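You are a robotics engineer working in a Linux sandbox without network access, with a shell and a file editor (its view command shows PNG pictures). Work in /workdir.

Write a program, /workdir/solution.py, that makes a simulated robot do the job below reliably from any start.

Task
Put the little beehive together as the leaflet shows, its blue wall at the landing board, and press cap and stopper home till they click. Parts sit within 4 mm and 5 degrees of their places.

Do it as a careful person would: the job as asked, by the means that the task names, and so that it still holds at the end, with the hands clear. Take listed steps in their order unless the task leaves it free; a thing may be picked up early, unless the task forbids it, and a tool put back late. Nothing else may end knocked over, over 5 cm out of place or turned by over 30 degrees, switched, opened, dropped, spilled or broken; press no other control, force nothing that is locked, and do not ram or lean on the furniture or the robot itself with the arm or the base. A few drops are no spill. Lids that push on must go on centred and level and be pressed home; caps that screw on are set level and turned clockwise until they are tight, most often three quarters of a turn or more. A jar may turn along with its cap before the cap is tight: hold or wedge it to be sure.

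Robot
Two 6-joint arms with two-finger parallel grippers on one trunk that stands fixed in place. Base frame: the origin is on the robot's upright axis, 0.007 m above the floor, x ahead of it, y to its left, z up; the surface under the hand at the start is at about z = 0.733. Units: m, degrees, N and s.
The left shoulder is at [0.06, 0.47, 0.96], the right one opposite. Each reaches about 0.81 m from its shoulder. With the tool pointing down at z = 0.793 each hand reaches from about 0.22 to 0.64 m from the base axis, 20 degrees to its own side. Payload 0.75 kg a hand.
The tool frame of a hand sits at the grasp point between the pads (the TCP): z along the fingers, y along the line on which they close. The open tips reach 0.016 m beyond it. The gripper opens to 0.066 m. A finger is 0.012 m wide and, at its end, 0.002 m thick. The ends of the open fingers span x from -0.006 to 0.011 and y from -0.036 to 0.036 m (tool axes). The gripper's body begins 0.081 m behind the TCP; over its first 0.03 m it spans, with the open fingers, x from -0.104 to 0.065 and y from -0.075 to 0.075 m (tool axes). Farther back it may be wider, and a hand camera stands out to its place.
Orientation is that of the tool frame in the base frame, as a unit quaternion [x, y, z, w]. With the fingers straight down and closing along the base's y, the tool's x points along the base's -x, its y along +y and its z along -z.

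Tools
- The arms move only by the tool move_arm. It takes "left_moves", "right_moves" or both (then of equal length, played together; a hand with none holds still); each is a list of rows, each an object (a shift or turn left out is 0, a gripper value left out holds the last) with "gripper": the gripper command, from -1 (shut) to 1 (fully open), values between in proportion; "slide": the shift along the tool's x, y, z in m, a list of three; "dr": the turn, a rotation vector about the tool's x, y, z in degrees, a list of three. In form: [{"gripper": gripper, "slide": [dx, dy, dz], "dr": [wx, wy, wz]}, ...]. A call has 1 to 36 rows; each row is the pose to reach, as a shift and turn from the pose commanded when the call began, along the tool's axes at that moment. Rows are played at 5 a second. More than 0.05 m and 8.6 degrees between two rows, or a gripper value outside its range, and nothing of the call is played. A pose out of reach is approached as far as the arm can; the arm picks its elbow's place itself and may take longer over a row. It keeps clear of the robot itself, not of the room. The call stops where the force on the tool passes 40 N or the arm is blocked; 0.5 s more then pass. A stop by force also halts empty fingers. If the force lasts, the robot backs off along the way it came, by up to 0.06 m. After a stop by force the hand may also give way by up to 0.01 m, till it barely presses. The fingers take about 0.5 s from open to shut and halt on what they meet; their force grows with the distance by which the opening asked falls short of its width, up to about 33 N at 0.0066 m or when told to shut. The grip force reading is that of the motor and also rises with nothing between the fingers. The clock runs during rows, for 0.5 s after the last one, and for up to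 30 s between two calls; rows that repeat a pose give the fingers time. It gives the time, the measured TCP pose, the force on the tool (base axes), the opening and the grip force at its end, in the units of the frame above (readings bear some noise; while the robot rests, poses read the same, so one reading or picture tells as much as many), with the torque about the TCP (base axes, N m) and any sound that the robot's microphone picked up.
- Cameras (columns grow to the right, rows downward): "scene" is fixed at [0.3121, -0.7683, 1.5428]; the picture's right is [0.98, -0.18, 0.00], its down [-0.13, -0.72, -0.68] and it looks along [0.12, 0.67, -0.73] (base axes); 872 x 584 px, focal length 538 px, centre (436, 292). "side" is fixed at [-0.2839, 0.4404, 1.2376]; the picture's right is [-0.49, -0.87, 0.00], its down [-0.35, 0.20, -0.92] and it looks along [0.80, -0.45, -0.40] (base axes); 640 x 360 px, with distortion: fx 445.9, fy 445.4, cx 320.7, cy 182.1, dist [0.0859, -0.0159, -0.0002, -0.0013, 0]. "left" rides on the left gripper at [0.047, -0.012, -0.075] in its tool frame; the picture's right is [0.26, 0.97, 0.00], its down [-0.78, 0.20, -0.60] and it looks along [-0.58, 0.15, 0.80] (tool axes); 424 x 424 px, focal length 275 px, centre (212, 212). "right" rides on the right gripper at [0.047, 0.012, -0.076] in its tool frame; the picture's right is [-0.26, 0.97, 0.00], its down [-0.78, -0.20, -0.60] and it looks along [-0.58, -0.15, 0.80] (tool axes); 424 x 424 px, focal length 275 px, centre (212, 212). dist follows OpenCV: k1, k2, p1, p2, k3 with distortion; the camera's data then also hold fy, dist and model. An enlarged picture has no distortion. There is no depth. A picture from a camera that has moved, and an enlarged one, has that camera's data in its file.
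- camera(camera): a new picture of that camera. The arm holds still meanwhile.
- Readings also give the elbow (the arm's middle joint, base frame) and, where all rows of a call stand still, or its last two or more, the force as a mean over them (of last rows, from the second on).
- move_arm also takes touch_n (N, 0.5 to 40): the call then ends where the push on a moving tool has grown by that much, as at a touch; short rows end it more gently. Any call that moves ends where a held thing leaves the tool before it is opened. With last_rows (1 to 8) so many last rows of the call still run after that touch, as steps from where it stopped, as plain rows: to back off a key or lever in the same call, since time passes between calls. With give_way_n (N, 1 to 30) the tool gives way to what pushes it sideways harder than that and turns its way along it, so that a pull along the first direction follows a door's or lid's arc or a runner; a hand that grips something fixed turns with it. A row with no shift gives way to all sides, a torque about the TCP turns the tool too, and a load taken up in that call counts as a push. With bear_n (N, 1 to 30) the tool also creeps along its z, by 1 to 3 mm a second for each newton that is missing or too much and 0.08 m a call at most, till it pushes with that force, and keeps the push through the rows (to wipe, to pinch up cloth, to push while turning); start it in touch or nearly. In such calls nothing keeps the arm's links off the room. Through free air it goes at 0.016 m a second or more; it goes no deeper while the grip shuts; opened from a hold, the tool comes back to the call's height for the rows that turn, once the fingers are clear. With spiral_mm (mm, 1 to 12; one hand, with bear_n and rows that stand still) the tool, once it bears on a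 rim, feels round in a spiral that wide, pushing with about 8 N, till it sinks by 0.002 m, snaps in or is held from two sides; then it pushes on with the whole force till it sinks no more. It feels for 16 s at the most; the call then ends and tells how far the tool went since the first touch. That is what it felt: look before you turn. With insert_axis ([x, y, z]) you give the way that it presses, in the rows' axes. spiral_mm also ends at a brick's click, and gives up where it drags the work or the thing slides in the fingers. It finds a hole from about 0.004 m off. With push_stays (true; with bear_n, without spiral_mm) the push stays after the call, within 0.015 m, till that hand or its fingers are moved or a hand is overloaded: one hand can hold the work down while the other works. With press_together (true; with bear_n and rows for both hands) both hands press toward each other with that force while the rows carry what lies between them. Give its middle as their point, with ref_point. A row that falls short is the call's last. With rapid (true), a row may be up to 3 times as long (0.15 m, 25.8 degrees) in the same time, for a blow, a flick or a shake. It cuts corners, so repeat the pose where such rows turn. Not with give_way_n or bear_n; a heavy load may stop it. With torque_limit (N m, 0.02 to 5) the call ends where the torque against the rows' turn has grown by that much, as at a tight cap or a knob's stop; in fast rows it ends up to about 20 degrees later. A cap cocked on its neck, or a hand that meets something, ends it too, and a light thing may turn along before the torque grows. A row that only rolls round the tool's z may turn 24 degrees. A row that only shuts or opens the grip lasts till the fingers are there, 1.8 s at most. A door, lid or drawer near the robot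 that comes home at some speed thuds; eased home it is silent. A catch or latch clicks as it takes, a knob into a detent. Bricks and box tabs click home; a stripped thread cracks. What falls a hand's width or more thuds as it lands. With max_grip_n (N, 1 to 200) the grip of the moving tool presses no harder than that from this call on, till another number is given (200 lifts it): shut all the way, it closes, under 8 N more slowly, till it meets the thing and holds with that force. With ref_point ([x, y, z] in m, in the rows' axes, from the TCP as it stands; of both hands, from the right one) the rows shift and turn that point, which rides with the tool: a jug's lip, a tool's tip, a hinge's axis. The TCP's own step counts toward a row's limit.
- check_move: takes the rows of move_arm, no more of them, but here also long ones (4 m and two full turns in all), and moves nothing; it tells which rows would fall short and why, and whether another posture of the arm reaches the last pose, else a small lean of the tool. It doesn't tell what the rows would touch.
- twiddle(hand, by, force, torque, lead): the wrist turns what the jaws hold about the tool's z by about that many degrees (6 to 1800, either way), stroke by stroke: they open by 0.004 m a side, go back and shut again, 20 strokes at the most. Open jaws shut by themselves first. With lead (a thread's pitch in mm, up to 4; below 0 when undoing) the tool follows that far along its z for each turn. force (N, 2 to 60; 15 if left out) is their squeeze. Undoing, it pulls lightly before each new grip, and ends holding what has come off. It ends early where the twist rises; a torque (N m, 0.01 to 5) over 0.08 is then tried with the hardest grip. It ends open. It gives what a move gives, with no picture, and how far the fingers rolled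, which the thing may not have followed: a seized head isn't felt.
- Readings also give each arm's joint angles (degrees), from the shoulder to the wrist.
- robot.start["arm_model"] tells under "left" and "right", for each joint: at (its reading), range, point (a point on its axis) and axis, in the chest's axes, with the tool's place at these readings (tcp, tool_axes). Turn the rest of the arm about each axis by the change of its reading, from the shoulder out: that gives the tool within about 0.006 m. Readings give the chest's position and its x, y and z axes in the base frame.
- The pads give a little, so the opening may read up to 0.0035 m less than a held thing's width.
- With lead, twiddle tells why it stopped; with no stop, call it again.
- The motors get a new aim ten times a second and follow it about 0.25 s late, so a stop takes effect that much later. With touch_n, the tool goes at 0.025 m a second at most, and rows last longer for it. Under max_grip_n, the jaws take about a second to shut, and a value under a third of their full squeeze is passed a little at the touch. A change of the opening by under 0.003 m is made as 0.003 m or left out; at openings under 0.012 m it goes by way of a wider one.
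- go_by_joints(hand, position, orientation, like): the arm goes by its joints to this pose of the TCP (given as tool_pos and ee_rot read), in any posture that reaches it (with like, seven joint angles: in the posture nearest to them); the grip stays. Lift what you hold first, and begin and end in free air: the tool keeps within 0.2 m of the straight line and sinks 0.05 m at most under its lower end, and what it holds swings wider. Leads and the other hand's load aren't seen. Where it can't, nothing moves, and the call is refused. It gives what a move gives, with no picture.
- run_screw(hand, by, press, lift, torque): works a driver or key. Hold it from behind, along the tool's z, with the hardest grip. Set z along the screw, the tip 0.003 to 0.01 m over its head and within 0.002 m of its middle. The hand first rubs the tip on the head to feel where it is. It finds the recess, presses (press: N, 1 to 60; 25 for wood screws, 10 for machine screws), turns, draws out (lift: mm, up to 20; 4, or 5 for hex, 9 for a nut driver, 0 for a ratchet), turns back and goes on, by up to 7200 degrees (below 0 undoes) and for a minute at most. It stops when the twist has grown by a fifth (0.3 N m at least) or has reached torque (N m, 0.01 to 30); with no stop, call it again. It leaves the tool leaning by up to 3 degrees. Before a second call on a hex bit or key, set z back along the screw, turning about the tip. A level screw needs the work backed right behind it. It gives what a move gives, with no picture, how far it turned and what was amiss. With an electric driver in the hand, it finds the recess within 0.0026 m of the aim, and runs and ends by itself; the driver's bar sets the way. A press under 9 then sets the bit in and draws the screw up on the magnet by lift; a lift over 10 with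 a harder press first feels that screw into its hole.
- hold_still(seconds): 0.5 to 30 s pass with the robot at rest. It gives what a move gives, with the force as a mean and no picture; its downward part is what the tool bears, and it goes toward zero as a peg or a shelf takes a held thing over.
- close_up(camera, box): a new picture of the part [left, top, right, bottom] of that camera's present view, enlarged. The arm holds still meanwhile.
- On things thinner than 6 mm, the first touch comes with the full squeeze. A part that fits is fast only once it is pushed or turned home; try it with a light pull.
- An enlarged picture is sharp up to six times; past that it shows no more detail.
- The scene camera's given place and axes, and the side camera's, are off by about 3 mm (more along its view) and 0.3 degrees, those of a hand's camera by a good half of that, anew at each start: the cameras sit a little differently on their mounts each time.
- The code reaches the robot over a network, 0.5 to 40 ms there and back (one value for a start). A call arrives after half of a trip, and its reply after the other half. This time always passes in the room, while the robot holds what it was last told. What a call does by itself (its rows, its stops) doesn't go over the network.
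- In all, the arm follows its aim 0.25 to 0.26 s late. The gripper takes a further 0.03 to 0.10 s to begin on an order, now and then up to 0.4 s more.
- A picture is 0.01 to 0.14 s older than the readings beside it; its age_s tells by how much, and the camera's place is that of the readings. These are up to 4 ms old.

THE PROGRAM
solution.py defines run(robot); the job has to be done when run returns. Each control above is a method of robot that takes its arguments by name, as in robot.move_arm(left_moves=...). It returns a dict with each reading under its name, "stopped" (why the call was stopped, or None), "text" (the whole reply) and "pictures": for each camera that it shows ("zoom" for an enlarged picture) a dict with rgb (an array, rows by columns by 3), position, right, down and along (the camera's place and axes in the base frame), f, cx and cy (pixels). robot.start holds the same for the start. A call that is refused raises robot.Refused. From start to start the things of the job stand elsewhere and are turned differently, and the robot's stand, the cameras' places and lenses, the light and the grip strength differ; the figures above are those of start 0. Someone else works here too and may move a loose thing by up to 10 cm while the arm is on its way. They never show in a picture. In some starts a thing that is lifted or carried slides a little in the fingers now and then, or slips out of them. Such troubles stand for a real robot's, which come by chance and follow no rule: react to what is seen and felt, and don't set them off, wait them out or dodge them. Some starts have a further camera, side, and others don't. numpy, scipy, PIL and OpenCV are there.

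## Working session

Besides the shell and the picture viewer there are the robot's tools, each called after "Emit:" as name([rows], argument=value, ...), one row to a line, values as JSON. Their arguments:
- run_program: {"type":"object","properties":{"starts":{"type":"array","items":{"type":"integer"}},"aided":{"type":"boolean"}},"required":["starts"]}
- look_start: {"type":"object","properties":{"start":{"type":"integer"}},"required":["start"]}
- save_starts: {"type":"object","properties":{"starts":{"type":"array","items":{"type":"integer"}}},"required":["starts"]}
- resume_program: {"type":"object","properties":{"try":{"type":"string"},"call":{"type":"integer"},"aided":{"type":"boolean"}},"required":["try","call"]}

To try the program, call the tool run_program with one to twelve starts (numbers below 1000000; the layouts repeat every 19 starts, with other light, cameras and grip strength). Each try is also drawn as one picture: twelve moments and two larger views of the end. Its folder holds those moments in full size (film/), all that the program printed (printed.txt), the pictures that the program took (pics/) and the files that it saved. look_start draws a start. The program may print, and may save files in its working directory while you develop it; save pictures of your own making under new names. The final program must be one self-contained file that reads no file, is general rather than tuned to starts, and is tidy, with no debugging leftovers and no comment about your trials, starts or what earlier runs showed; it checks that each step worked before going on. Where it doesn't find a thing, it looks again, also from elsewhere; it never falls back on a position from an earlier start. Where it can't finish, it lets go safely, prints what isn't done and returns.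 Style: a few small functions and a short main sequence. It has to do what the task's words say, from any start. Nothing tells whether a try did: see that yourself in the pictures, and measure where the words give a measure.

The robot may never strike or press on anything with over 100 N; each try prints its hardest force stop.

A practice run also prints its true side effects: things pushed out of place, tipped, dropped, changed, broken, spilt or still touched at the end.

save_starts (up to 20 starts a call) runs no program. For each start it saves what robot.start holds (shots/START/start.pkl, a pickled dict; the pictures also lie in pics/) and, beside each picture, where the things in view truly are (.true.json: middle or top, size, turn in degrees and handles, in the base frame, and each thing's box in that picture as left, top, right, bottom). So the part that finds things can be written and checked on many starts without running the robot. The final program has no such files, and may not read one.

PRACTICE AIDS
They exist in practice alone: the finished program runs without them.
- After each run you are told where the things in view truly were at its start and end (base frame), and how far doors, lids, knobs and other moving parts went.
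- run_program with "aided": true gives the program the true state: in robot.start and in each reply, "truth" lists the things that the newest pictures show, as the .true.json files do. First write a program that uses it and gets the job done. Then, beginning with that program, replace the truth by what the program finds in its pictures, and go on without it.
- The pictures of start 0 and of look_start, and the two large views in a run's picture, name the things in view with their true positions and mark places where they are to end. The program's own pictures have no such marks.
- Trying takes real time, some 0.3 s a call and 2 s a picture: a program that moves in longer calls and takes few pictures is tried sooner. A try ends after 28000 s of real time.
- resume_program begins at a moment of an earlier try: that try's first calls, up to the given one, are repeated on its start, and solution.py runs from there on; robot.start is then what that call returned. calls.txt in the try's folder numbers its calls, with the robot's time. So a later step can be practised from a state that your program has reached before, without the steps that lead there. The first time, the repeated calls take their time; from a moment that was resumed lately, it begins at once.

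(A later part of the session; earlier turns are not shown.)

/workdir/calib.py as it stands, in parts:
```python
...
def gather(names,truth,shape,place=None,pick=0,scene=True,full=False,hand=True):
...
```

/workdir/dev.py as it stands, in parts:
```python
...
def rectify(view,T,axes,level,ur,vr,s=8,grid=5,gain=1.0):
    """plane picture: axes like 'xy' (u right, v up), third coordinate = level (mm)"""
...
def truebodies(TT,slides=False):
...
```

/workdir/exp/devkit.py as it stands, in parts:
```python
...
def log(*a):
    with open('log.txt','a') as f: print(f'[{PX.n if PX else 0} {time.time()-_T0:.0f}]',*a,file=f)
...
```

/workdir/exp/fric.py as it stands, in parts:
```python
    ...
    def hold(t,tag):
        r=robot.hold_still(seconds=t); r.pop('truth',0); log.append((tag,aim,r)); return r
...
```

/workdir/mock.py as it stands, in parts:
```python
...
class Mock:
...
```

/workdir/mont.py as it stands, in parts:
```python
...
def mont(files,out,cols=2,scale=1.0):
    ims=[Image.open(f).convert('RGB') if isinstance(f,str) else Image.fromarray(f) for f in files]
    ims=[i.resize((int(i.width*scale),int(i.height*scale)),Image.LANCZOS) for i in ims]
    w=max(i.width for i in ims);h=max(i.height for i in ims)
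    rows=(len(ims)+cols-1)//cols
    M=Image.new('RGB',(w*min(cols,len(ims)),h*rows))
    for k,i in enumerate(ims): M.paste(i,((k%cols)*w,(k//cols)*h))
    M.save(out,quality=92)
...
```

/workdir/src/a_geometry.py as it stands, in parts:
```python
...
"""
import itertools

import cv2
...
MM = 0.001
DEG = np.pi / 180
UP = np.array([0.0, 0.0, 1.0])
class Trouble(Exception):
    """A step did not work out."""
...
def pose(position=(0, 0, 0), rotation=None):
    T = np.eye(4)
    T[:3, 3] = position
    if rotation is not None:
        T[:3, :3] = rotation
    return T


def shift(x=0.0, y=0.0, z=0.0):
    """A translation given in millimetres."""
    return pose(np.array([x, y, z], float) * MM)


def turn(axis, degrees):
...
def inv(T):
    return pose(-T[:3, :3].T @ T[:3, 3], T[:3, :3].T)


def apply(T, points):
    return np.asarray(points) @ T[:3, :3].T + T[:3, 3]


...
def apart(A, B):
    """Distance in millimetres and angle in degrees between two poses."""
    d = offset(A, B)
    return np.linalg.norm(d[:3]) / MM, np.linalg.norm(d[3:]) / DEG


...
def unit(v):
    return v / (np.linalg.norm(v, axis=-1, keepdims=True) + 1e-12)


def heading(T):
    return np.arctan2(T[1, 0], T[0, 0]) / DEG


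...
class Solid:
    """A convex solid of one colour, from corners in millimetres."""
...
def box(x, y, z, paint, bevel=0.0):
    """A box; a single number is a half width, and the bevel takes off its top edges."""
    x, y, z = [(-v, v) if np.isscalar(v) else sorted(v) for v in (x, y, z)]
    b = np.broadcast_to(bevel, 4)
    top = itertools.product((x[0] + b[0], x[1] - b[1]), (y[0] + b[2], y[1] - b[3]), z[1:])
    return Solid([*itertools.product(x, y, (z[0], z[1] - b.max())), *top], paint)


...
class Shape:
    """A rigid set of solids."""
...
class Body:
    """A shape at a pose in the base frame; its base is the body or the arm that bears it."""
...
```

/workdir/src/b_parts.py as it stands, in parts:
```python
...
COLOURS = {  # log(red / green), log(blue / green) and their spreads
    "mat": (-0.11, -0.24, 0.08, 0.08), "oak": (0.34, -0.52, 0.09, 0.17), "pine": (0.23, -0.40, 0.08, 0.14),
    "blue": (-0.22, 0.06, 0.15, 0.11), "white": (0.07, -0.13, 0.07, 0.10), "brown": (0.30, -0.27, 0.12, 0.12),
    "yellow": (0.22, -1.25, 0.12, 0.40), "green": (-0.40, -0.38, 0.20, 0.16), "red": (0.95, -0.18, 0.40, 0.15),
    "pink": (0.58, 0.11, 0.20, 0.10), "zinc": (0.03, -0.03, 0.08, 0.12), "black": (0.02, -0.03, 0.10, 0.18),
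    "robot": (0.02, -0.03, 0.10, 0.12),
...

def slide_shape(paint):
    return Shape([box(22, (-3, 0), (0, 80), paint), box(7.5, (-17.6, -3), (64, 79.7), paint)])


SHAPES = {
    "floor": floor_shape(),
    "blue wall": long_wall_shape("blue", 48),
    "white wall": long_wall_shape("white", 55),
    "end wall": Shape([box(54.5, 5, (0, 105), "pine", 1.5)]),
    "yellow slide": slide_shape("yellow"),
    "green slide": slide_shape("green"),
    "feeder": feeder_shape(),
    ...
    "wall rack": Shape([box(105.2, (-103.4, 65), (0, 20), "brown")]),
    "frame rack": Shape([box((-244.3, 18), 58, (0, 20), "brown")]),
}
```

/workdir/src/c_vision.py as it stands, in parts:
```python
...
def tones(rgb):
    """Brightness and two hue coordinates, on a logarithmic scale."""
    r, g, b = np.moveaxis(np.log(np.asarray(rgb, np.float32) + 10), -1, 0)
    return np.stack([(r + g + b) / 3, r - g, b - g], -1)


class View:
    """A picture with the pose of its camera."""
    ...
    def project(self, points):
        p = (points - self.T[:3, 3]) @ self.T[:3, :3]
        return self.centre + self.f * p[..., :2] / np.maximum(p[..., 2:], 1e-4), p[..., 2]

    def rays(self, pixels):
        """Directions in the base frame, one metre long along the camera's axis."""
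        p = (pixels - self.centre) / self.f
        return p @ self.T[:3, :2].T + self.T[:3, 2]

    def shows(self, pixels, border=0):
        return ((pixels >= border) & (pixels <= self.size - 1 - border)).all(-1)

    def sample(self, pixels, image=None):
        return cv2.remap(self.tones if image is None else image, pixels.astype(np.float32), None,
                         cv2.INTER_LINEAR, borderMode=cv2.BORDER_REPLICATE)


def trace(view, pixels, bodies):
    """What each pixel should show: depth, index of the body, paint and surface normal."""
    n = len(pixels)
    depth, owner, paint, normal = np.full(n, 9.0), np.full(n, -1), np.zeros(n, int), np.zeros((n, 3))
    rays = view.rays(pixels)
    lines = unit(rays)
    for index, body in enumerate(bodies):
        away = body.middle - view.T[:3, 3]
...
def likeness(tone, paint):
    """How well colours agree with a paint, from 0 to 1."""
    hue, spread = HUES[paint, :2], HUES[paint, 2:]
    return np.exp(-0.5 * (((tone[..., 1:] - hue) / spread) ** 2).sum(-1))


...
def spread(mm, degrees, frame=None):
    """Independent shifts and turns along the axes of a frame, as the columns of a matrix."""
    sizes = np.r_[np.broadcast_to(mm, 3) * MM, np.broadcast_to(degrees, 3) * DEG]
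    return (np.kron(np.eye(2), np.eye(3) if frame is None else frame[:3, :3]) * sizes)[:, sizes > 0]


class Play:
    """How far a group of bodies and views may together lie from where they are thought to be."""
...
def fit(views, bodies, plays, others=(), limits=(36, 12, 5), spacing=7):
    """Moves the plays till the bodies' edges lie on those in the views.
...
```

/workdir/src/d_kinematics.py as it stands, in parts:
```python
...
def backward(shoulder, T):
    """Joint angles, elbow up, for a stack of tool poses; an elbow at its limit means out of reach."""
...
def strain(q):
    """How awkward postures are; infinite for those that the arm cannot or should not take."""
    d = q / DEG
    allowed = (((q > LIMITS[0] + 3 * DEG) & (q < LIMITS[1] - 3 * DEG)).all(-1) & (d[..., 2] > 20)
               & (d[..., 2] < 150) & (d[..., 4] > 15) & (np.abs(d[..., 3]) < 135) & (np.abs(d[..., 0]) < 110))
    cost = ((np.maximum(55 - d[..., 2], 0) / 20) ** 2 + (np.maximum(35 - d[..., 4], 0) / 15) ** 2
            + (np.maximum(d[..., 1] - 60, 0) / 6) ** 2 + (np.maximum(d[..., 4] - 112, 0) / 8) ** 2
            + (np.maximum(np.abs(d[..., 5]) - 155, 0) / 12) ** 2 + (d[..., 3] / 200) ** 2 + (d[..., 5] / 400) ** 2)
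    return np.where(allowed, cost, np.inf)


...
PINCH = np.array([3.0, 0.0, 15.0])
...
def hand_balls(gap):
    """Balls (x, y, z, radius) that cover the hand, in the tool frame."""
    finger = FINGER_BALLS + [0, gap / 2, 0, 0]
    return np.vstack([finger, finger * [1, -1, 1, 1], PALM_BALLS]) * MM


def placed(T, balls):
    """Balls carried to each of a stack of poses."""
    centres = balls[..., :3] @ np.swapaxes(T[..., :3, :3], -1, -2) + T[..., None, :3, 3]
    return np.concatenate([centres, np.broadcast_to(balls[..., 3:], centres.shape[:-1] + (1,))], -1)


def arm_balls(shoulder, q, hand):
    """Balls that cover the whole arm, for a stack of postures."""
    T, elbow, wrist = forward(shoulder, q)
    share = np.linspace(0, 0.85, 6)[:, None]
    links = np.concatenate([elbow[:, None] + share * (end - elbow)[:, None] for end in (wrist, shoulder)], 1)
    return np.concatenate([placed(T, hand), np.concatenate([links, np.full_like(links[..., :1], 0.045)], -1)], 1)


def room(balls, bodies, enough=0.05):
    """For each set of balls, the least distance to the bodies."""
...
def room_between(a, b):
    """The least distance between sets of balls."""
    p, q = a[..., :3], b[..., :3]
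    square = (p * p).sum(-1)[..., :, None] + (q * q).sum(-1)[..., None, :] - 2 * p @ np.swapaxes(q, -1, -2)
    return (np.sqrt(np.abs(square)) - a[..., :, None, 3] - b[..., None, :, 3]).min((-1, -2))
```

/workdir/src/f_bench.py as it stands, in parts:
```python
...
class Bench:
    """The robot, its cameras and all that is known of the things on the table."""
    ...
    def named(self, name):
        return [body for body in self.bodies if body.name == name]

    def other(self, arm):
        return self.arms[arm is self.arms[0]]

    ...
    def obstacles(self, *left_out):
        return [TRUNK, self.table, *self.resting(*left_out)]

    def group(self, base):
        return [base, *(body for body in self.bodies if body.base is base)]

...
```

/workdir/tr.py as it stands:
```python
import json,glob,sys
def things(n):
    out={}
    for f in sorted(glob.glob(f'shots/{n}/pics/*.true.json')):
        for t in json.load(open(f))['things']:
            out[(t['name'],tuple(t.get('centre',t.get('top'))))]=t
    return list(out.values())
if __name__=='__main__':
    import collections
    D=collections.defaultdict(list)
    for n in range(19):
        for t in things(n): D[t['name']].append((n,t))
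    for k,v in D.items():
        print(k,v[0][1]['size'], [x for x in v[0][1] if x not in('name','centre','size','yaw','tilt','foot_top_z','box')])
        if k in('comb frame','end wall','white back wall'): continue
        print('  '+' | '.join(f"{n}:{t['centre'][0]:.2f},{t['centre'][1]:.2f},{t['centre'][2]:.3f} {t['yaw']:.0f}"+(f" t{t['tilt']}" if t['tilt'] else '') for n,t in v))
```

```bash
cd /workdir && python3 - <<'E'
s=open('src/b_parts.py').read()
a=s.index('COLOURS'); b=s.index('SIGNS =')
s=s[:a]+'''COLOURS = {  # brightness against the mat, log(red / green), log(blue / green), and their spreads
    "mat": (0.0, -0.10, -0.27, 0.5, 0.06, 0.08), "oak": (-0.1, 0.35, -0.50, 0.4, 0.08, 0.17),
    "pine": (0.3, 0.23, -0.40, 0.4, 0.07, 0.13), "blue": (-0.1, -0.22, 0.05, 0.4, 0.14, 0.11),
    "white": (0.4, 0.07, -0.13, 0.4, 0.07, 0.10), "brown": (-0.6, 0.31, -0.30, 0.35, 0.11, 0.12),
    "yellow": (0.0, 0.25, -1.2, 0.5, 0.12, 0.40), "green": (-0.1, -0.42, -0.42, 0.4, 0.18, 0.16),
    "red": (-0.3, 0.95, -0.18, 0.5, 0.40, 0.15), "pink": (0.1, 0.58, 0.11, 0.5, 0.20, 0.10),
    "zinc": (0.3, 0.03, -0.04, 0.45, 0.08, 0.12), "black": (-1.0, 0.06, -0.06, 0.5, 0.10, 0.16),
    "robot": (-0.7, 0.07, -0.10, 0.5, 0.08, 0.10),
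}
PAINTS, HUES = list(COLOURS), np.float32(list(COLOURS.values()))
'''+s[b:]
s=s.replace('''    "frame rack":''','''    "holder": Shape([box(100, 24.5, (0, 25.5), "brown")]),
    "frame rack":''')
s+='''STOCK = {
    "wall rack": [("white wall", shift(0, 50.1, 6)), ("blue wall", shift(0, 0, 6)),
                  ("end wall", shift(0, -46.3, 6)), ("end wall", shift(0, -88.2, 6))],
    "frame rack": [("slab", shift(0, 0, 6)), ("feeder", shift(-46, 0, 6)),
                   *(("frame", shift(-93.1 - 44.1 * k, 0, 6)) for k in range(4))],
}
'''
open('src/b_parts.py','w').write(s)
s=open('src/c_vision.py').read()
s=s.replace("hue, spread = HUES[paint, :2], HUES[paint, 2:]\n    return np.exp(-0.5 * (((tone[..., 1:] - hue) / spread) ** 2).sum(-1))","return np.exp(-0.5 * (((tone[..., 1:] - HUES[paint, 1:3]) / HUES[paint, 4:]) ** 2).sum(-1))")
s=s.replace('''                         cv2.INTER_LINEAR, borderMode=cv2.BORDER_REPLICATE)
''','''                         cv2.INTER_LINEAR, borderMode=cv2.BORDER_REPLICATE)

    def paints(self, pixels):
        """For a grid of pixels, how well each paint fits compared with the best one, from 0 to 1."""
        thinned = self.tones[::6, ::6]
        weight = likeness(thinned, 0) ** 2 + 1e-3
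        tone = self.sample(pixels) - [np.average(thinned[..., 0], weights=weight), 0, 0]
        miss = (((tone[..., None, :] - HUES[:, :3]) / HUES[:, 3:]) ** 2).sum(-1)
        return np.exp(-0.5 * (miss - np.minimum(miss.min(-1, keepdims=True), 6))).astype(np.float32)
''')
s=s.replace('''    def sample(self, pixels, image=None):
        return cv2.remap(self.tones if image is None else image, pixels.astype(np.float32), None,
                         cv2.INTER_LINEAR, borderMode=cv2.BORDER_REPLICATE)''','''    def sample(self, pixels):
        return cv2.remap(self.tones, pixels.astype(np.float32), None, cv2.INTER_LINEAR, borderMode=cv2.BORDER_REPLICATE)''')
open('src/c_vision.py','w').write(s)
E
cat > src/h_finding.py <<'E'
# ---------------------------------------------------------------- finding things

def lying(shape):
    """The attitudes in which a shape can rest on a table, each with its middle over the origin."""
    hull, found = Solid(shape.corners / MM, "mat"), []
    for *normal, distance in hull.planes:
        T = pose((0, 0, -distance), Rotation.align_vectors([-UP], [normal])[0].as_matrix())
        T = pose(-apply(T, shape.middle) * [1, 1, 0]) @ T
        corners = apply(T, hull.corners)
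        foot = cv2.convexHull(np.float32(corners[corners[:, 2] < 0.05 * MM, :2] / MM))
        steadiness = cv2.pointPolygonTest(foot, (0, 0), True) * MM / apply(T, shape.middle)[2]
        found.append((steadiness, T))
    kept = []
    for steadiness, T in sorted(found, key=lambda item: -item[0]):
        if steadiness > 0.03 and all(T[2, :3] @ other[2, :3] < 0.6 for other in kept):
            kept.append(T)
    return kept


def merged(bodies):
    """One shape for a group of bodies, in the frame of the first."""
    return Shape([Solid(apply(inv(bodies[0].T) @ body.T, solid.corners) / MM, solid.paint)
                  for body in bodies for solid in body.shape.solids])


def unexplained(view, pixels, known):
    """The paints at a grid of pixels, and which of them show a known body or lie beyond the picture."""
    paints = view.paints(pixels)
    _, owner, paint, _ = trace(view, pixels.reshape(-1, 2), known)
    fits = paints.reshape(len(paint), -1)[np.arange(len(paint)), paint] > 0.2
    return paints, (fits & (owner >= 0)).reshape(pixels.shape[:2]) | ~view.shows(pixels)


def guesses(view, shape, attitudes, level, known, count=5):
    """Poses on the table at which the colours in a view suit the shape, with their scores."""
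    height = level + np.mean([apply(T, shape.middle)[2] for T in attitudes])
    pitch = min(shape.radius / 4, 12 * MM)
    ground = np.moveaxis(np.mgrid[0.15:1.0:pitch, -0.95:0.95:pitch, height:height + 1:2][..., 0], 0, -1)
    pixels, depth = view.project(ground)
    paints, taken = unexplained(view, pixels, known)
    paints[taken] = 0
    sizes = np.zeros(len(PAINTS))
    for solid, (_, half) in zip(shape.solids, shape.blocks):
        sizes[PAINTS.index(solid.paint)] += np.sort(half)[1:].prod()
    blur = lambda image, k: cv2.GaussianBlur(image, (0, 0), k * shape.radius / pitch)
    presence = np.exp(np.log(blur(paints, 0.4) + 0.01) @ sizes / sizes.sum()) * np.minimum(blur(paints[..., 0], 1), 0.25)
    found = []
    for _ in range(count):
        cell = np.unravel_index(presence.argmax(), presence.shape)
        if presence[cell] < 0.005:
            break
        presence[np.linalg.norm(ground - ground[cell], axis=2) < shape.radius * 0.9] = 0
        grid = pixels[cell] + np.mgrid[-24:25, -24:25].T * view.f * shape.radius / depth[cell] / 13
        patch, taken = unexplained(view, grid, known)
        patch[..., 0] = 0.6 * patch[..., 0] + 0.4 * (1 - patch[..., sizes.argmax()])
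        patch[taken] = [0.7] + [0.25] * (len(PAINTS) - 1)
        for attitude, yaw in itertools.product(attitudes, range(0, 360, 15 if shape.radius > 0.03 else 90)):
            T = pose((*ground[cell][:2], level)) @ turn("z", yaw) @ attitude
            _, owner, paint, _ = trace(view, grid[9:-9, 9:-9].reshape(-1, 2), [Body("guess", shape, T)])
            inside, paint = np.float32(owner == 0).reshape(31, 31), paint.reshape(31, 31)
            ring = cv2.dilate(inside, np.ones((5, 5))) - inside
            weight = inside / (inside.sum() + 1) * 0.6 + ring / (ring.sum() + 1) * 0.4
            scores = sum(cv2.matchTemplate(patch[..., k], weight * (paint == k), cv2.TM_CCORR) for k in np.unique(paint))
            ray = view.rays(grid[15:, 15:][np.unravel_index(scores.argmax(), scores.shape)])
            spot = view.T[:3, 3] + ray * (height - view.T[2, 3]) / ray[2]
            found.append((scores.max(), pose(spot - ground[cell]) @ T))
    return found


def agreement(view, bodies, others):
    """How well the colours agree where the bodies should show, and the share of them that shows."""
    corners = view.project(np.vstack([apply(body.T, body.shape.corners) for body in bodies]))[0]
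    grid = corners.min(0) + np.mgrid[0:1:32j, 0:1:32j].T * np.ptp(corners, axis=0)
    pixels = grid.reshape(-1, 2)
    depth, owner, paint, _ = trace(view, pixels, bodies)
    shown = (owner >= 0) & view.shows(pixels) & (depth < trace(view, pixels, others)[0] + 2 * MM)
    fits = view.paints(grid).reshape(len(pixels), -1)[shown, paint[shown]]
    return np.minimum(fits * 3, 1).sum() / (shown.sum() + 3), shown.sum() / max((owner >= 0).sum(), 1)


def find(bench, view, group, attitudes, closer):
    """Searches a view for a group of bodies, and moves them where it finds them; closer gives an enlarged view."""
    base, level = group[0], bench.table.T[2, 3]
    known = [body for body in bench.bodies if body not in group] + view.robot
    shape, seats = merged(group), [inv(base.T) @ body.T for body in group]
    ranked = sorted(guesses(view, shape, attitudes, level, known), key=lambda guess: -guess[0])
    tried, zooms, best = [], [], (0.0, None)
    for score, T in ranked:
        if len(tried) == 8 or score < max(0.42, ranked[0][0] - 0.15):
            break
        if any(apart(T, other)[0] < 25 and apart(T, other)[1] < 20 for other in tried):
            continue
        tried.append(T)
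        middle = apply(T, shape.middle)
        zoom = next((z for spot, z in zooms if np.linalg.norm(spot - middle) < 0.4 * shape.radius), None)
        if zoom is None:
            zoom = closer(middle + 1.3 * shape.radius * np.vstack([np.eye(3), -np.eye(3)]) @ view.T[:3, :3].T)
            zooms.append((middle, zoom))
        trial = [Body(body.name, body.shape, T @ seat) for body, seat in zip(group, seats)]
        tilt = 0 if T[2, 2] > 0.999 else 4
        play = Play(trial, spread((7, 7, 3), (tilt, tilt, 6)), middle)
        fit([view], trial, [play], known, (12, 9), 3)
        support = fit([zoom], trial, [play], known, (20, 9, 5)).values()
        colour, shown = agreement(zoom, trial, known)
        merit = colour ** 2 * sum(share * n for share, n in support) / (sum(n for _, n in support) + 5) * min(1, shown / 0.5)
        best = max(best, (merit, trial[0].T), key=lambda option: option[0])
    if best[0] > 0.1:
        for body, seat in zip(group, seats):
            body.T = best[1] @ seat
    return best[0]
E
cat > t2.py <<'E'
from dev import *
from mock import Mock
out={}
for n in map(int,sys.argv[1:]):
    r=Mock(n,globals()); bench=Bench(r); TB=truebodies(things(n),True); v=bench.lens; v.robot=[b for a in bench.arms for b in a.bodies()]
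    def closer(P):
        px=v.project(P)[0]; c=px.mean(0); k=np.clip(400/np.ptp(px,axis=0).max(),1,2.5)
        im=cv2.warpAffine(v.rgb,np.array([[k,0,250-k*c[0]],[0,k,250-k*c[1]]]),(500,500),flags=cv2.INTER_CUBIC); cc=250+k*(v.centre-c)+.5
        return View(dict(rgb=im,f=v.f*k,cx=cc[0],cy=cc[1],right=0,down=0,along=0),v.T)
    t=time.time(); o=[]
    for name in ('floor','roof','crown board','wall rack','frame rack','holder','yellow slide','green slide','cage','stopper','cap'):
        g=[Body(name,SHAPES[name],np.eye(4))]; g+=[Body(k,SHAPES[k],T,g[0]) for k,T in STOCK.get(name,[])]
        att=[pose(-g[0].shape.middle*[1,1,0])] if 'slide' not in name else lying(g[0].shape)[:2]+[shift(z=19)@turn('x',53)@pose(-g[0].shape.middle)]
        m=find(bench,v,g,att,closer)
        if m>0.1: bench.bodies+=g
        if name=='floor' and m>0.1: bench.table.T=shift(z=g[0].T[2,3]/MM)
        tb=[b for b in TB if b.name==name]
        o.append(f'{name[:5]} {m:.2f}'+(' %.0f/%.0f'%(np.linalg.norm(tb[0].middle-g[0].middle)/MM,apart(tb[0].T,g[0].T)[1]*(name!='cage')) if tb and m>0.1 else ''))
    print(n,'%.0fs'%(time.time()-t),' | '.join(o))
E
python3 t2.py $(seq 0 9) > /tmp/a & python3 t2.py $(seq 10 18) > /tmp/b; wait; cat /tmp/a /tmp/b
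```

```text
0 4s floor 0.24 2/1 | roof 0.59 5/0 | crown 0.36 4/0 | wall  0.19 6/0 | frame 0.21 3/0 | holde 0.10 | yello 0.30 2/3 | green 0.18 20/179 | cage 0.21 1/0 | stopp 0.11 | cap 0.19
1 5s floor 0.30 10/0 | roof 0.46 12/0 | crown 0.22 13/0 | wall  0.39 9/0 | frame 0.20 10/0 | holde 0.06 | yello 0.32 13/2 | green 0.16 12/2 | cage 0.27 11/0 | stopp 0.17 | cap 0.12
2 4s floor 0.32 4/0 | roof 0.47 3/180 | crown 0.26 5/0 | wall  0.27 5/0 | frame 0.24 4/0 | holde 0.37 | yello 0.05 | green 0.29 3/1 | cage 0.35 6/0 | stopp 0.04 | cap 0.00
3 4s floor 0.30 8/0 | roof 0.45 7/0 | crown 0.33 7/0 | wall  0.18 10/0 | frame 0.14 10/0 | holde 0.22 | yello 0.37 11/4 | green 0.03 | cage 0.27 8/0 | stopp 0.26 | cap 0.23
4 5s floor 0.28 5/0 | roof 0.54 2/0 | crown 0.45 1/0 | wall  0.24 4/0 | frame 0.30 5/0 | holde 0.10 | yello 0.32 10/4 | green 0.22 6/3 | cage 0.23 4/0 | stopp 0.14 | cap 0.25
5 4s floor 0.35 4/0 | roof 0.62 4/0 | crown 0.41 5/0 | wall  0.22 5/0 | frame 0.24 90/180 | holde 0.30 | yello 0.39 4/6 | green 0.16 3/1 | cage 0.34 3/0 | stopp 0.19 | cap 0.32
6 4s floor 0.31 8/0 | roof 0.50 8/0 | crown 0.26 8/0 | wall  0.36 7/0 | frame 0.22 6/0 | holde 0.12 | yello 0.01 | green 0.09 | cage 0.00 | stopp 0.00 | cap 0.00
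7 5s floor 0.33 4/1 | roof 0.52 4/180 | crown 0.40 5/0 | wall  0.25 7/0 | frame 0.30 6/0 | holde 0.36 | yello 0.37 5/3 | green 0.14 33/166 | cage 0.27 5/0 | stopp 0.21 | cap 0.28
8 4s floor 0.33 5/1 | roof 0.47 4/0 | crown 0.41 3/0 | wall  0.26 3/0 | frame 0.36 3/1 | holde 0.42 | yello 0.24 6/3 | green 0.25 4/2 | cage 0.32 4/0 | stopp 0.20 | cap 0.28
9 4s floor 0.26 9/1 | roof 0.51 7/179 | crown 0.41 6/1 | wall  0.14 11/1 | frame 0.17 11/0 | holde 0.26 | yello 0.31 18/165 | green 0.23 10/2 | cage 0.00 | stopp 0.35 | cap 0.00
10 4s floor 0.28 5/0 | roof 0.42 6/180 | crown 0.24 7/0 | wall  0.25 3/0 | frame 0.19 3/0 | holde 0.08 | yello 0.00 | green 0.03 | cage 0.00 | stopp 0.14 | cap 0.00
11 5s floor 0.35 9/0 | roof 0.46 10/180 | crown 0.15 10/1 | wall  0.23 10/0 | frame 0.19 9/0 | holde 0.31 | yello 0.39 8/4 | green 0.17 24/85 | cage 0.30 8/0 | stopp 0.25 | cap 0.24
12 5s floor 0.36 8/0 | roof 0.41 8/0 | crown 0.22 7/0 | wall  0.37 7/0 | frame 0.20 6/0 | holde 0.04 | yello 0.37 10/2 | green 0.29 10/1 | cage 0.25 9/0 | stopp 0.20 | cap 0.23
13 5s floor 0.30 4/0 | roof 0.61 4/0 | crown 0.39 4/0 | wall  0.22 4/0 | frame 0.02 | holde 0.24 | yello 0.26 5/6 | green 0.21 36/170 | cage 0.24 2/0 | stopp 0.17 | cap 0.19
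14 5s floor 0.18 9/0 | roof 0.47 8/180 | crown 0.27 8/0 | wall  0.14 9/0 | frame 0.01 | holde 0.17 | yello 0.32 9/4 | green 0.23 21/152 | cage 0.19 6/0 | stopp 0.12 | cap 0.15
15 4s floor 0.36 10/0 | roof 0.47 12/0 | crown 0.03 | wall  0.38 10/0 | frame 0.20 10/0 | holde 0.09 | yello 0.30 9/175 | green 0.24 11/3 | cage 0.25 9/0 | stopp 0.17 | cap 0.21
16 5s floor 0.29 3/0 | roof 0.37 4/0 | crown 0.28 6/0 | wall  0.30 9/0 | frame 0.02 | holde 0.08 | yello 0.37 11/171 | green 0.21 23/180 | cage 0.07 | stopp 0.16 | cap 0.26
17 4s floor 0.36 4/0 | roof 0.53 5/0 | crown 0.37 4/0 | wall  0.25 6/0 | frame 0.30 7/0 | holde 0.13 | yello 0.34 3/2 | green 0.24 4/1 | cage 0.17 13/0 | stopp 0.13 | cap 0.25
18 5s floor 0.38 3/0 | roof 0.55 4/180 | crown 0.53 5/0 | wall  0.31 6/0 | frame 0.35 5/0 | holde 0.28 | yello 0.25 4/2 | green 0.23 22/76 | cage 0.25 4/0 | stopp 0.28 | cap 0.31
```

```bash
cd /workdir && cat > t1.py <<'E'
from calib import *
ims=[]
for nm,k in (('yellow entrance slide','yellow slide'),('green vent slide','green slide')):
    S=SHAPES[k]
    it=gather([nm],nm,S,place=lambda t:pose(t['centre'])@turn('z',t['yaw'])@turn('x',-90 if t['tilt']==90 else t['tilt'])@pose(-S.middle))
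    R=[]
    for v,T,_ in it:
        b=Body('b',S,T); s=fit([v],[b],[Play([b],spread(2,2),b.middle)],limits=(30,12,5))[b]
        c=unit(v.T[:3,3]-b.middle)@b.T[:3,1]; R.append((c*s[0],v,b))
    R.sort(key=lambda r:r[0])
    for c,v,b in (R[0],R[-1]): ims.append(rectify(v,b.T,'xz',0 if c>0 else -3,(-28,28),(-5,85),s=6))
mont(ims,'v/a.jpg',4)
E
rm v/a.jpg; python3 t1.py; ls runs/002_start16/pics/*.png runs/002_start16/*.png
```

```text
runs/002_start16/film.png
runs/002_start16/pics/000_left.png
runs/002_start16/pics/000_right.png
runs/002_start16/pics/000_scene.png
runs/002_start16/pics/000_side.png
runs/002_start16/pics/001_zoom.png
runs/002_start16/pics/002_zoom.png
runs/002_start16/pics/003_zoom.png
runs/002_start16/pics/004_zoom.png
runs/002_start16/pics/005_zoom.png
runs/002_start16/pics/006_zoom.png
runs/002_start16/pics/007_zoom.png
runs/002_start16/pics/008_zoom.png
```

View /workdir/v/a.jpg

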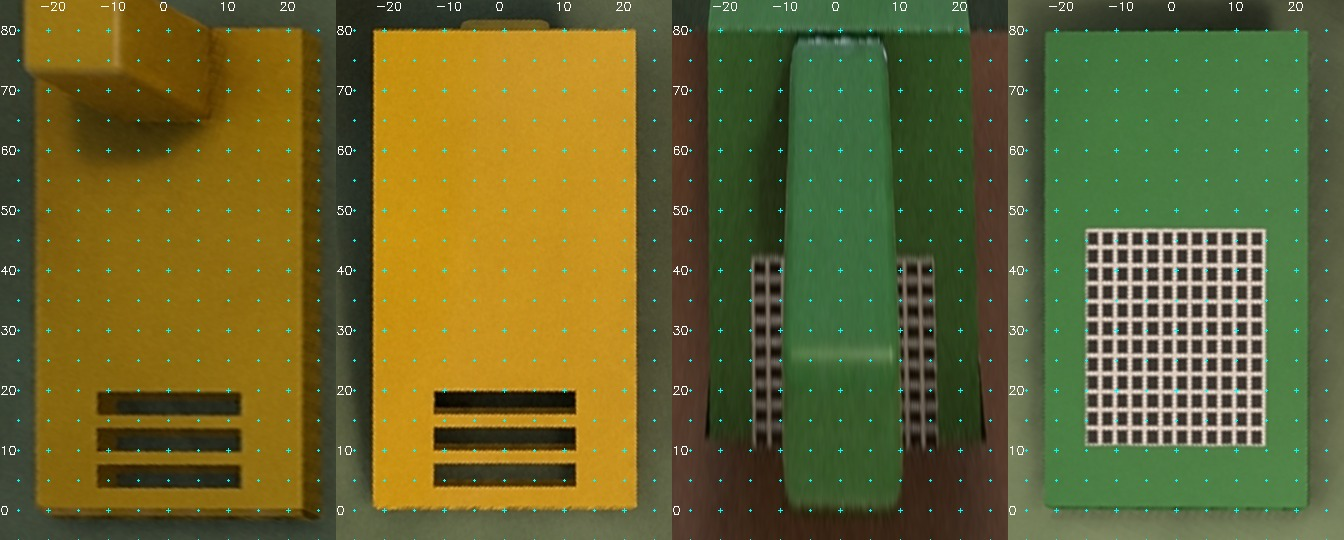

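```bash
cd /workdir && python3 - <<'E'
s=open('src/b_parts.py').read()
s=s.replace('''    "robot": (-0.7, 0.07, -0.10, 0.5, 0.08, 0.10),
''','''    "mesh": (-0.1, 0.08, -0.12, 0.8, 0.08, 0.10), "hole": (-0.9, 0.05, -0.35, 0.6, 0.16, 0.25),
    "robot": (-0.7, 0.07, -0.10, 0.5, 0.08, 0.10),
''')
s=s.replace('''def slide_shape(paint):
    return Shape([box(22, (-3, 0), (0, 80), paint), box(7.5, (-17.6, -3), (64, 79.7), paint)])''','''def slide_shape(paint, *openings):
    return Shape([box(22, (-3, 0), (0, 80), paint), box(7.5, (-17.6, -3), (64, 79.7), paint),
                  *(box(x, (-3.02, 0.02), z, look) for x, z, look in openings)])''')
s=s.replace('slide_shape("yellow")','slide_shape("yellow", *((12, (z, z + 4), "hole") for z in (4, 10, 16)))').replace('slide_shape("green")','slide_shape("green", (15, (11, 47), "mesh"))')
s=s.replace('''Shape([box(100, 24.5, (0, 25.5), "brown")])''','''Shape([box(100, 24.5, (0, 25.5), "brown"), box((62.5, 77.5), 7.5, (20, 25.52), "hole"),
                     *(box((x - 23, x + 23), 2.3, (20, 25.52), "hole") for x in (-68, 2))])''')
s+='''

def grid(x, y, z):
    return list(itertools.product(*map(np.atleast_1d, (x, y, z))))


LONG_WALL_PINCHES = [("y", 10, grid((-70, -35, 0, 35, 70), 0, 95) + grid((-78, 78), 0, (20, 60)))]
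SLIDE_PINCHES = [("x", 15, grid(0, (-9, -12.5), 72)), ("x", 44, grid(0, -5.5, (45, 68)) + grid(0, -1.5, (12, 40))),
                 ("y", 3, grid((-15, 15), -1.5, (27, 54)))]
PINCHES = {  # the axis along which the fingers close, the width between them and the points between their tips
    "floor": [(axis, 28, grid((-101, 101), (-63, 63), 118)) for axis in "xy"],
    "blue wall": LONG_WALL_PINCHES, "white wall": LONG_WALL_PINCHES,
    "end wall": [("y", 10, grid((-40, -20, 0, 20, 40), 0, 90) + grid((-40, 40), 0, (20, 55)))],
    "yellow slide": SLIDE_PINCHES, "green slide": SLIDE_PINCHES,
    "feeder": [("x", 24, grid(0, (-34, -17, 0, 17, 34), 78) + grid(0, (-34, 34), (14, 45)))],
    "slab": [("x", 15.2, grid(0, (-27, -13, 0, 13, 27), 67.5) + grid(0, (-27, 27), (12, 38)))],
    "frame": [("x", 19, grid(0, (-40, -20, 0, 20, 40), 77)), ("x", 15.8, grid(0, (-39, 39), (12, 45)))],
    "crown board": [("x", 13.4, grid(19.9, (-15, 0, 15), 12)), ("z", 4.7, grid((-60, -10), (-44, 44), 2.35))],
    "cage": [("round", 26.2, grid(0, 0, 57)), ("round", 12.8, grid(0, 0, 25))],
    "stopper": [("round", 25, grid(0, 0, 11))],
    "cap": [("round", 21.2, grid(0, 0, 7))],
    "roof": [("y", 15.2, grid((-28, -14, 0, 14, 28), 0, 55))],
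}
HEFT = {"floor": 0, "blue wall": 1.2, "white wall": 1.2, "end wall": 0.7, "feeder": 0.7, "slab": 1.0, "frame": 0.5,
        "crown board": 0.7, "roof": 3.0}  # newtons; the other parts weigh next to nothing
'''
open('src/b_parts.py','w').write(s)
s=open('src/d_kinematics.py').read()
s=s.replace("(d[..., 2] > 20)","(d[..., 2] > 29)")
open('src/d_kinematics.py','w').write(s)
s=open('src/a_geometry.py').read()
s=s.replace("import itertools\n","import functools\nimport itertools\n")
open('src/a_geometry.py','w').write(s)
E
sed -i 's/\bgrid\b/lattice/g; s/For a lattice of/For a grid of/; s/at a lattice of/at a grid of/' src/h_finding.py
cat > src/i_grasps.py <<'E'
# ---------------------------------------------------------------- choosing grasps

HAND_OVER_COST = 3.0
CLOSING = {"x": [turn("z", 90)], "y": [np.eye(4)], "z": [turn("x", 90)], "round": [turn("z", a) for a in range(0, 180, 30)]}


class Grasps:
    """All the ways to pinch a shape: tool poses in its frame, with the widths between the fingers."""

    def __init__(self, shape, pinches):
        options = [(shift(*point) @ axes, turn("y", tilt) @ turn("z", flip) @ shift(*-PINCH), width)
                   for axis, width, points in pinches for point in points for axes in CLOSING[axis]
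                   for tilt in range(0, 360, 15) for flip in (0, 180) if axis != "round" or 90 <= tilt <= 270]
        at, tool, width = map(np.array, zip(*options))
        free = room(placed(at @ tool, np.array([hand_balls(w + 4) for w in width])), [Body("", shape, np.eye(4))]) > 0.4 * MM
        self.at, self.tool, self.width = at[free], tool[free], width[free]
        self.T = self.at @ self.tool

    def askew(self, degrees):
        """The same grasps with the fingers leaning against the faces that they pinch."""
        return self.at @ turn("x", degrees) @ self.tool

    def beside(self, hold, width):
        """The cost of each grasp as a second one, while another hand has this hold."""
        coarse = np.r_[0, 1, 5, 8, 11, 13:22, 22, 23, 27, 30, 33, 35:len(hand_balls(0))]
        if not hasattr(self, "balls"):
            self.balls = placed(self.T, np.array([hand_balls(w + 12)[coarse] for w in self.width])).astype(np.float32)
        gap = room_between(placed(hold, hand_balls(width + 12)[coarse]).astype(np.float32), self.balls) / MM
        facing = np.maximum(-self.T[:, :3, 2] @ hold[:3, 2], 0)
        return np.where(gap > 6, (np.maximum(18 - gap, 0) / 9) ** 2 + 2 * facing ** 2, np.inf)

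    @functools.cached_property
    def pairs(self):
        return np.array([self.beside(T, width) for T, width in zip(self.T, self.width)])


@functools.cache
def grasps_of(name):
    return Grasps(SHAPES[name], PINCHES[name])


def twist_cost(part, holds, tools):
    """How hard its weight twists a part between the fingers."""
    lever = (np.linalg.inv(holds) @ np.r_[part.shape.middle, 1])[..., :3] - PINCH * MM
    torque = np.cross(lever, tools[..., 2, :3]) * HEFT.get(part.name, 0.15)
    return ((torque / [0.12, 0.05, 0.12]) ** 2).sum(-1)


def tightness(bench, arm, part, tools, gaps):
    """The cost of stacks of tool poses (way point, grasp): for strain, and for coming near other things."""
    q = backward(arm.shoulder, tools)
    cost = strain(q).max(0) + np.where(np.ptp(q, axis=0).max(1) < 80 * DEG, 0, np.inf)
    k = np.nonzero(np.isfinite(cost))[0]
    if len(k):
        hands = np.array([hand_balls(gap) for gap in gaps[k]])
        balls = np.array([arm_balls(arm.shoulder, postures[k], hands) for postures in q])
        balls[..., 3] *= 1.1
        spare = room(balls, bench.obstacles(part), 8 * MM).min(0) / MM
        cost[k] += np.where(spare > -1.5, ((8 - spare) / 4.5) ** 2, np.inf)
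    return cost


def pick_costs(bench, arm, part):
    """For each grasp the cost of taking the part with it, and by how much the fingers have to lean."""
    grasps = grasps_of(part.name)
    cost, lean = np.full(len(grasps.T), np.inf), np.zeros(len(grasps.T))
    for degrees in (0, 5, -5, *((10, -10, 15, -15, 20, -20, 25, -25, 30, -30) if "wall" in part.name else ())):
        k = np.nonzero(cost > (degrees / 9) ** 2 + 2)[0]
        tools = part.T @ grasps.askew(degrees)[k]
        way = np.array([tools, tools @ shift(z=-20), tools @ shift(z=-50), shift(z=22) @ tools])
        new = tightness(bench, arm, part, way, grasps.width[k] + 8 + abs(degrees) / 2) + (degrees / 9) ** 2
        new += twist_cost(part, grasps.T[k], tools) + 0.5 * (1 + tools[:, 2, 2])
        lean[k], cost[k] = np.where(new < cost[k], degrees, lean[k]), np.minimum(new, cost[k])
    return cost, lean


def slant_cost(part, holds, seat):
    """How ill these holds suit pushing the part straight down into its seat."""
    tools = seat @ holds
    aside = (tools @ np.r_[PINCH * MM, 1])[:, :2] - apply(seat, part.shape.middle)[:2]
    return 6 * (1 + tools[:, 2, 2]) + (aside ** 2).sum(1) / (25 * MM) ** 2 + twist_cost(part, holds, tools)


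def place_costs(bench, arm, part, place, holds, widths):
    """For each hold the cost of setting the part in its place, and the best of the place's equal seats."""
    costs = []
    for seat in place.poses():
        tools = shift(z=place.drop) @ seat @ holds
        cost = slant_cost(part, holds, seat) * (1 if place.entry else 0.2)
        k = np.nonzero(cost < 12)[0]
        way = np.array([tools, tools @ shift(z=-30), shift(z=place.entry / 2) @ tools, shift(z=place.entry + 12) @ tools])
        cost[cost >= 12] = np.inf
        cost[k] += tightness(bench, arm, part, way[:, k], widths[k] + 5)
        costs.append(cost)
    return np.min(costs, 0), np.argmin(costs, 0)


def onward_costs(bench, part, place, hand_overs):
    """For each arm and grasp the cost of getting the part to its place with at most so many hand-overs."""
    grasps = grasps_of(part.name)
    direct = {arm: place_costs(bench, arm, part, place, grasps.T, grasps.width)[0] for arm in bench.arms}
    costs = direct
    for _ in range(hand_overs):
        costs = {arm: np.minimum(direct[arm], HAND_OVER_COST + (grasps.pairs + costs[bench.other(arm)]).min(1))
                 for arm in bench.arms}
    return costs


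@functools.cache
def meeting_poses():
    """Poses of a tool between the shoulders, high over the table."""
    return np.array([pose(position) @ turn("z", yaw) @ turn("y", 180 - tilt) @ turn("z", roll - yaw)
                     for position in grid((0.3, 0.42), (-0.1, 0, 0.1), (1.0, 1.1)) for tilt in (0, 22, 45, 68, 90)
                     for yaw in range(0, 360, 30 if tilt else 360) for roll in range(0, 360, 30)])


def plan_meeting(bench, giver, onward):
    """The taker's best grasp for a hand-over, with the pose at which the giver holds the part out."""
    part, taker = giver.held, bench.other(giver)
    grasps, best = grasps_of(part.name), (np.inf, None, None)
    giving = strain(backward(giver.shoulder, meeting_poses())) + twist_cost(part, giver.hold, meeting_poses())
    tools, giving = meeting_poses()[giving < 6], giving[giving < 6]
    costs = grasps.beside(giver.hold, giver.gap) + onward
    for k in np.argsort(costs)[:40]:
        if costs[k] + 0.5 >= best[0]:
            break
        takes = tools @ inv(giver.hold) @ grasps.T[k]
        q = backward(taker.shoulder, np.array([takes, takes @ shift(z=-55)]))
        total = costs[k] + giving + strain(q).max(0) + twist_cost(part, grasps.T[k], takes)
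        total += 0.3 * strain(backward(giver.shoulder, tools @ shift(z=-45))) + 99 * (np.ptp(q, axis=0).max(1) > 1)
        few = np.argsort(total)[:12]
        a = giver.balls(backward(giver.shoulder, tools[few]))
        b = taker.balls(q[0, few], grasps.width[k])
        free = (room(np.hstack([a, b]), bench.obstacles()) > 0.03) & (room_between(a[:, -12:], b[:, -12:]) > 0.03)
        for j in few[free][:1]:
            best = min(best, (total[j], k, tools[j]), key=lambda option: option[0])
    if best[0] > 90:
        raise Trouble(f"the {part.name} cannot be passed to the other hand")
    return best[1:]


class Place:
    """Where a part goes: equal seats on a base, how deep it enters there and how far it is let drop (mm)."""

    def __init__(self, name, seat, entry, ways=1, drop=0):
        self.name, self.entry, self.drop, self.base = name, entry, drop, None
        self.seats = [seat @ turn("z", 360 * k / ways) for k in range(ways)]

    def poses(self):
        return [seat if self.base is None else self.base.T @ seat for seat in self.seats]


FRONT, BACK = shift(0, -63, 30), shift(0, 63, 30) @ turn("z", 180)
LEAFLET = [
    Place("white wall", BACK, 105), Place("blue wall", FRONT, 105),
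    *(Place("end wall", shift(x, 0, 30) @ turn("z", 90), 105, 2) for x in (-101, 101)),
    Place("yellow slide", FRONT @ shift(y=-5.5), 48), Place("green slide", BACK @ shift(y=-5.5), 55),
    Place("feeder", shift(70, 0, 40.4), 95, 2), Place("slab", shift(70, 0, 43.4), 64, 2, drop=18),
    *(Place("frame", shift(x, 0, 40.4), 95, 2) for x in (-70, 35, -35, 0)),
    Place("crown board", shift(0, 0, 125.4), 10),
    Place("cage", shift(-17.5, 0, 78.6), 52, 12), Place("stopper", shift(70, 0, 125.1), 5, 12),
    Place("cap", shift(-17.5, 0, 141), 8, 12), Place("roof", shift(0, 0, 115), 22, 2),
]
E
cat > lay.py <<'E'
"""offline layouts: truth + detected holder/cap/stopper -> v/lay.pkl"""
from dev import *
from mock import Mock
out={}
for n in range(19):
    r=Mock(n,globals()); bench=Bench(r); bench.bodies=truebodies(things(n),True); rb=[b for a in bench.arms for b in a.bodies()]
    bench.table.T=shift(z=bench.named('floor')[0].T[2,3]/MM); V=[]
    for cam in ('scene','left','right'):
        v=View(r.start['pictures'][cam]); v.robot=rb; V.append(v)
        fit([v],bench.bodies,[Play([v],spread(5,0.4 if cam=='scene' else 3))],rb,(50,20,8,5))
    out[n]={}
    for name in ('holder','stopper','cap'):
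        best=(0,None)
        for v in V:
            def closer(P):
                px=v.project(P)[0]; c=px.mean(0); k=np.clip(400/np.ptp(px,axis=0).max(),1,2.5)
                im=cv2.warpAffine(v.rgb,np.array([[k,0,250-k*c[0]],[0,k,250-k*c[1]]]),(500,500),flags=cv2.INTER_CUBIC); cc=250+k*(v.centre-c)+.5
                return View(dict(rgb=im,f=v.f*k,cx=cc[0],cy=cc[1],right=0,down=0,along=0),v.T)
            g=[Body(name,SHAPES[name],np.eye(4))]; m=find(bench,v,g,[np.eye(4)],closer)
            if m>max(0.1,best[0]): best=(m,g[0].T)
        if best[0]: out[n][name]=best[1]; bench.bodies.append(Body(name,SHAPES[name],best[1]))
    print(n,*[f'{k} {T[:2,3]} {heading(T):.0f}' for k,T in out[n].items()])
pickle.dump(out,open('v/lay.pkl','wb'))
E
python3 lay.py
```

```text
0 holder [ 0.4  -0.04] -83 stopper [ 0.34 -0.14] -90 cap [ 0.5 -0.2] -180
1 holder [0.36 0.17] 104 stopper [0.5  0.01] 0 cap [ 0.5  -0.05] 90
2 holder [ 0.33 -0.23] 79 cap [ 0.42 -0.46] 90
3 holder [ 0.33 -0.03] -98 stopper [ 0.32 -0.21] -179 cap [ 0.37 -0.21] -90
4 holder [ 0.33 -0.07] -89 stopper [ 0.27 -0.22] -1 cap [ 0.43 -0.23] 180
5 holder [ 0.37 -0.12] -102 stopper [ 0.32 -0.28] 90 cap [ 0.44 -0.26] 90
6 holder [ 0.38 -0.06] -106 stopper [ 0.39 -0.34] -179 cap [ 0.33 -0.25] -90
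7 holder [ 0.4 -0.1] -83 stopper [ 0.43 -0.25] -90 cap [ 0.5  -0.24] 180
8 holder [ 0.43 -0.11] -79 stopper [ 0.38 -0.27] -0 cap [ 0.43 -0.27] -91
9 holder [ 0.32 -0.16] -105 stopper [ 0.23 -0.3 ] -0
10 holder [ 0.38 -0.17] 85 stopper [ 0.31 -0.36] 0 cap [ 0.38 -0.29] -90
11 holder [0.42 0.01] -124 stopper [ 0.31 -0.11] 179 cap [ 0.44 -0.07] -90
12 holder [ 0.34 -0.1 ] 81 stopper [ 0.3  -0.24] 179 cap [ 0.39 -0.11] 180
13 holder [ 0.37 -0.09] -86 stopper [ 0.32 -0.13] -90 cap [ 0.55 -0.26] 179
14 holder [ 0.44 -0.11] -88 stopper [ 0.47 -0.39] 91 cap [ 0.51 -0.26] -180
15 holder [ 0.37 -0.14] 73 stopper [ 0.36 -0.29] -1 cap [ 0.47 -0.1 ] 180
16 holder [ 0.39 -0.12] 87 stopper [ 0.36 -0.27] -91 cap [ 0.46 -0.29] -180
17 holder [ 0.36 -0.04] 93 stopper [ 0.31 -0.13] -179 cap [ 0.52 -0.23] -89
18 holder [ 0.42 -0.07] 99 stopper [ 0.42 -0.21] -2 cap [ 0.51 -0.12] -90
```

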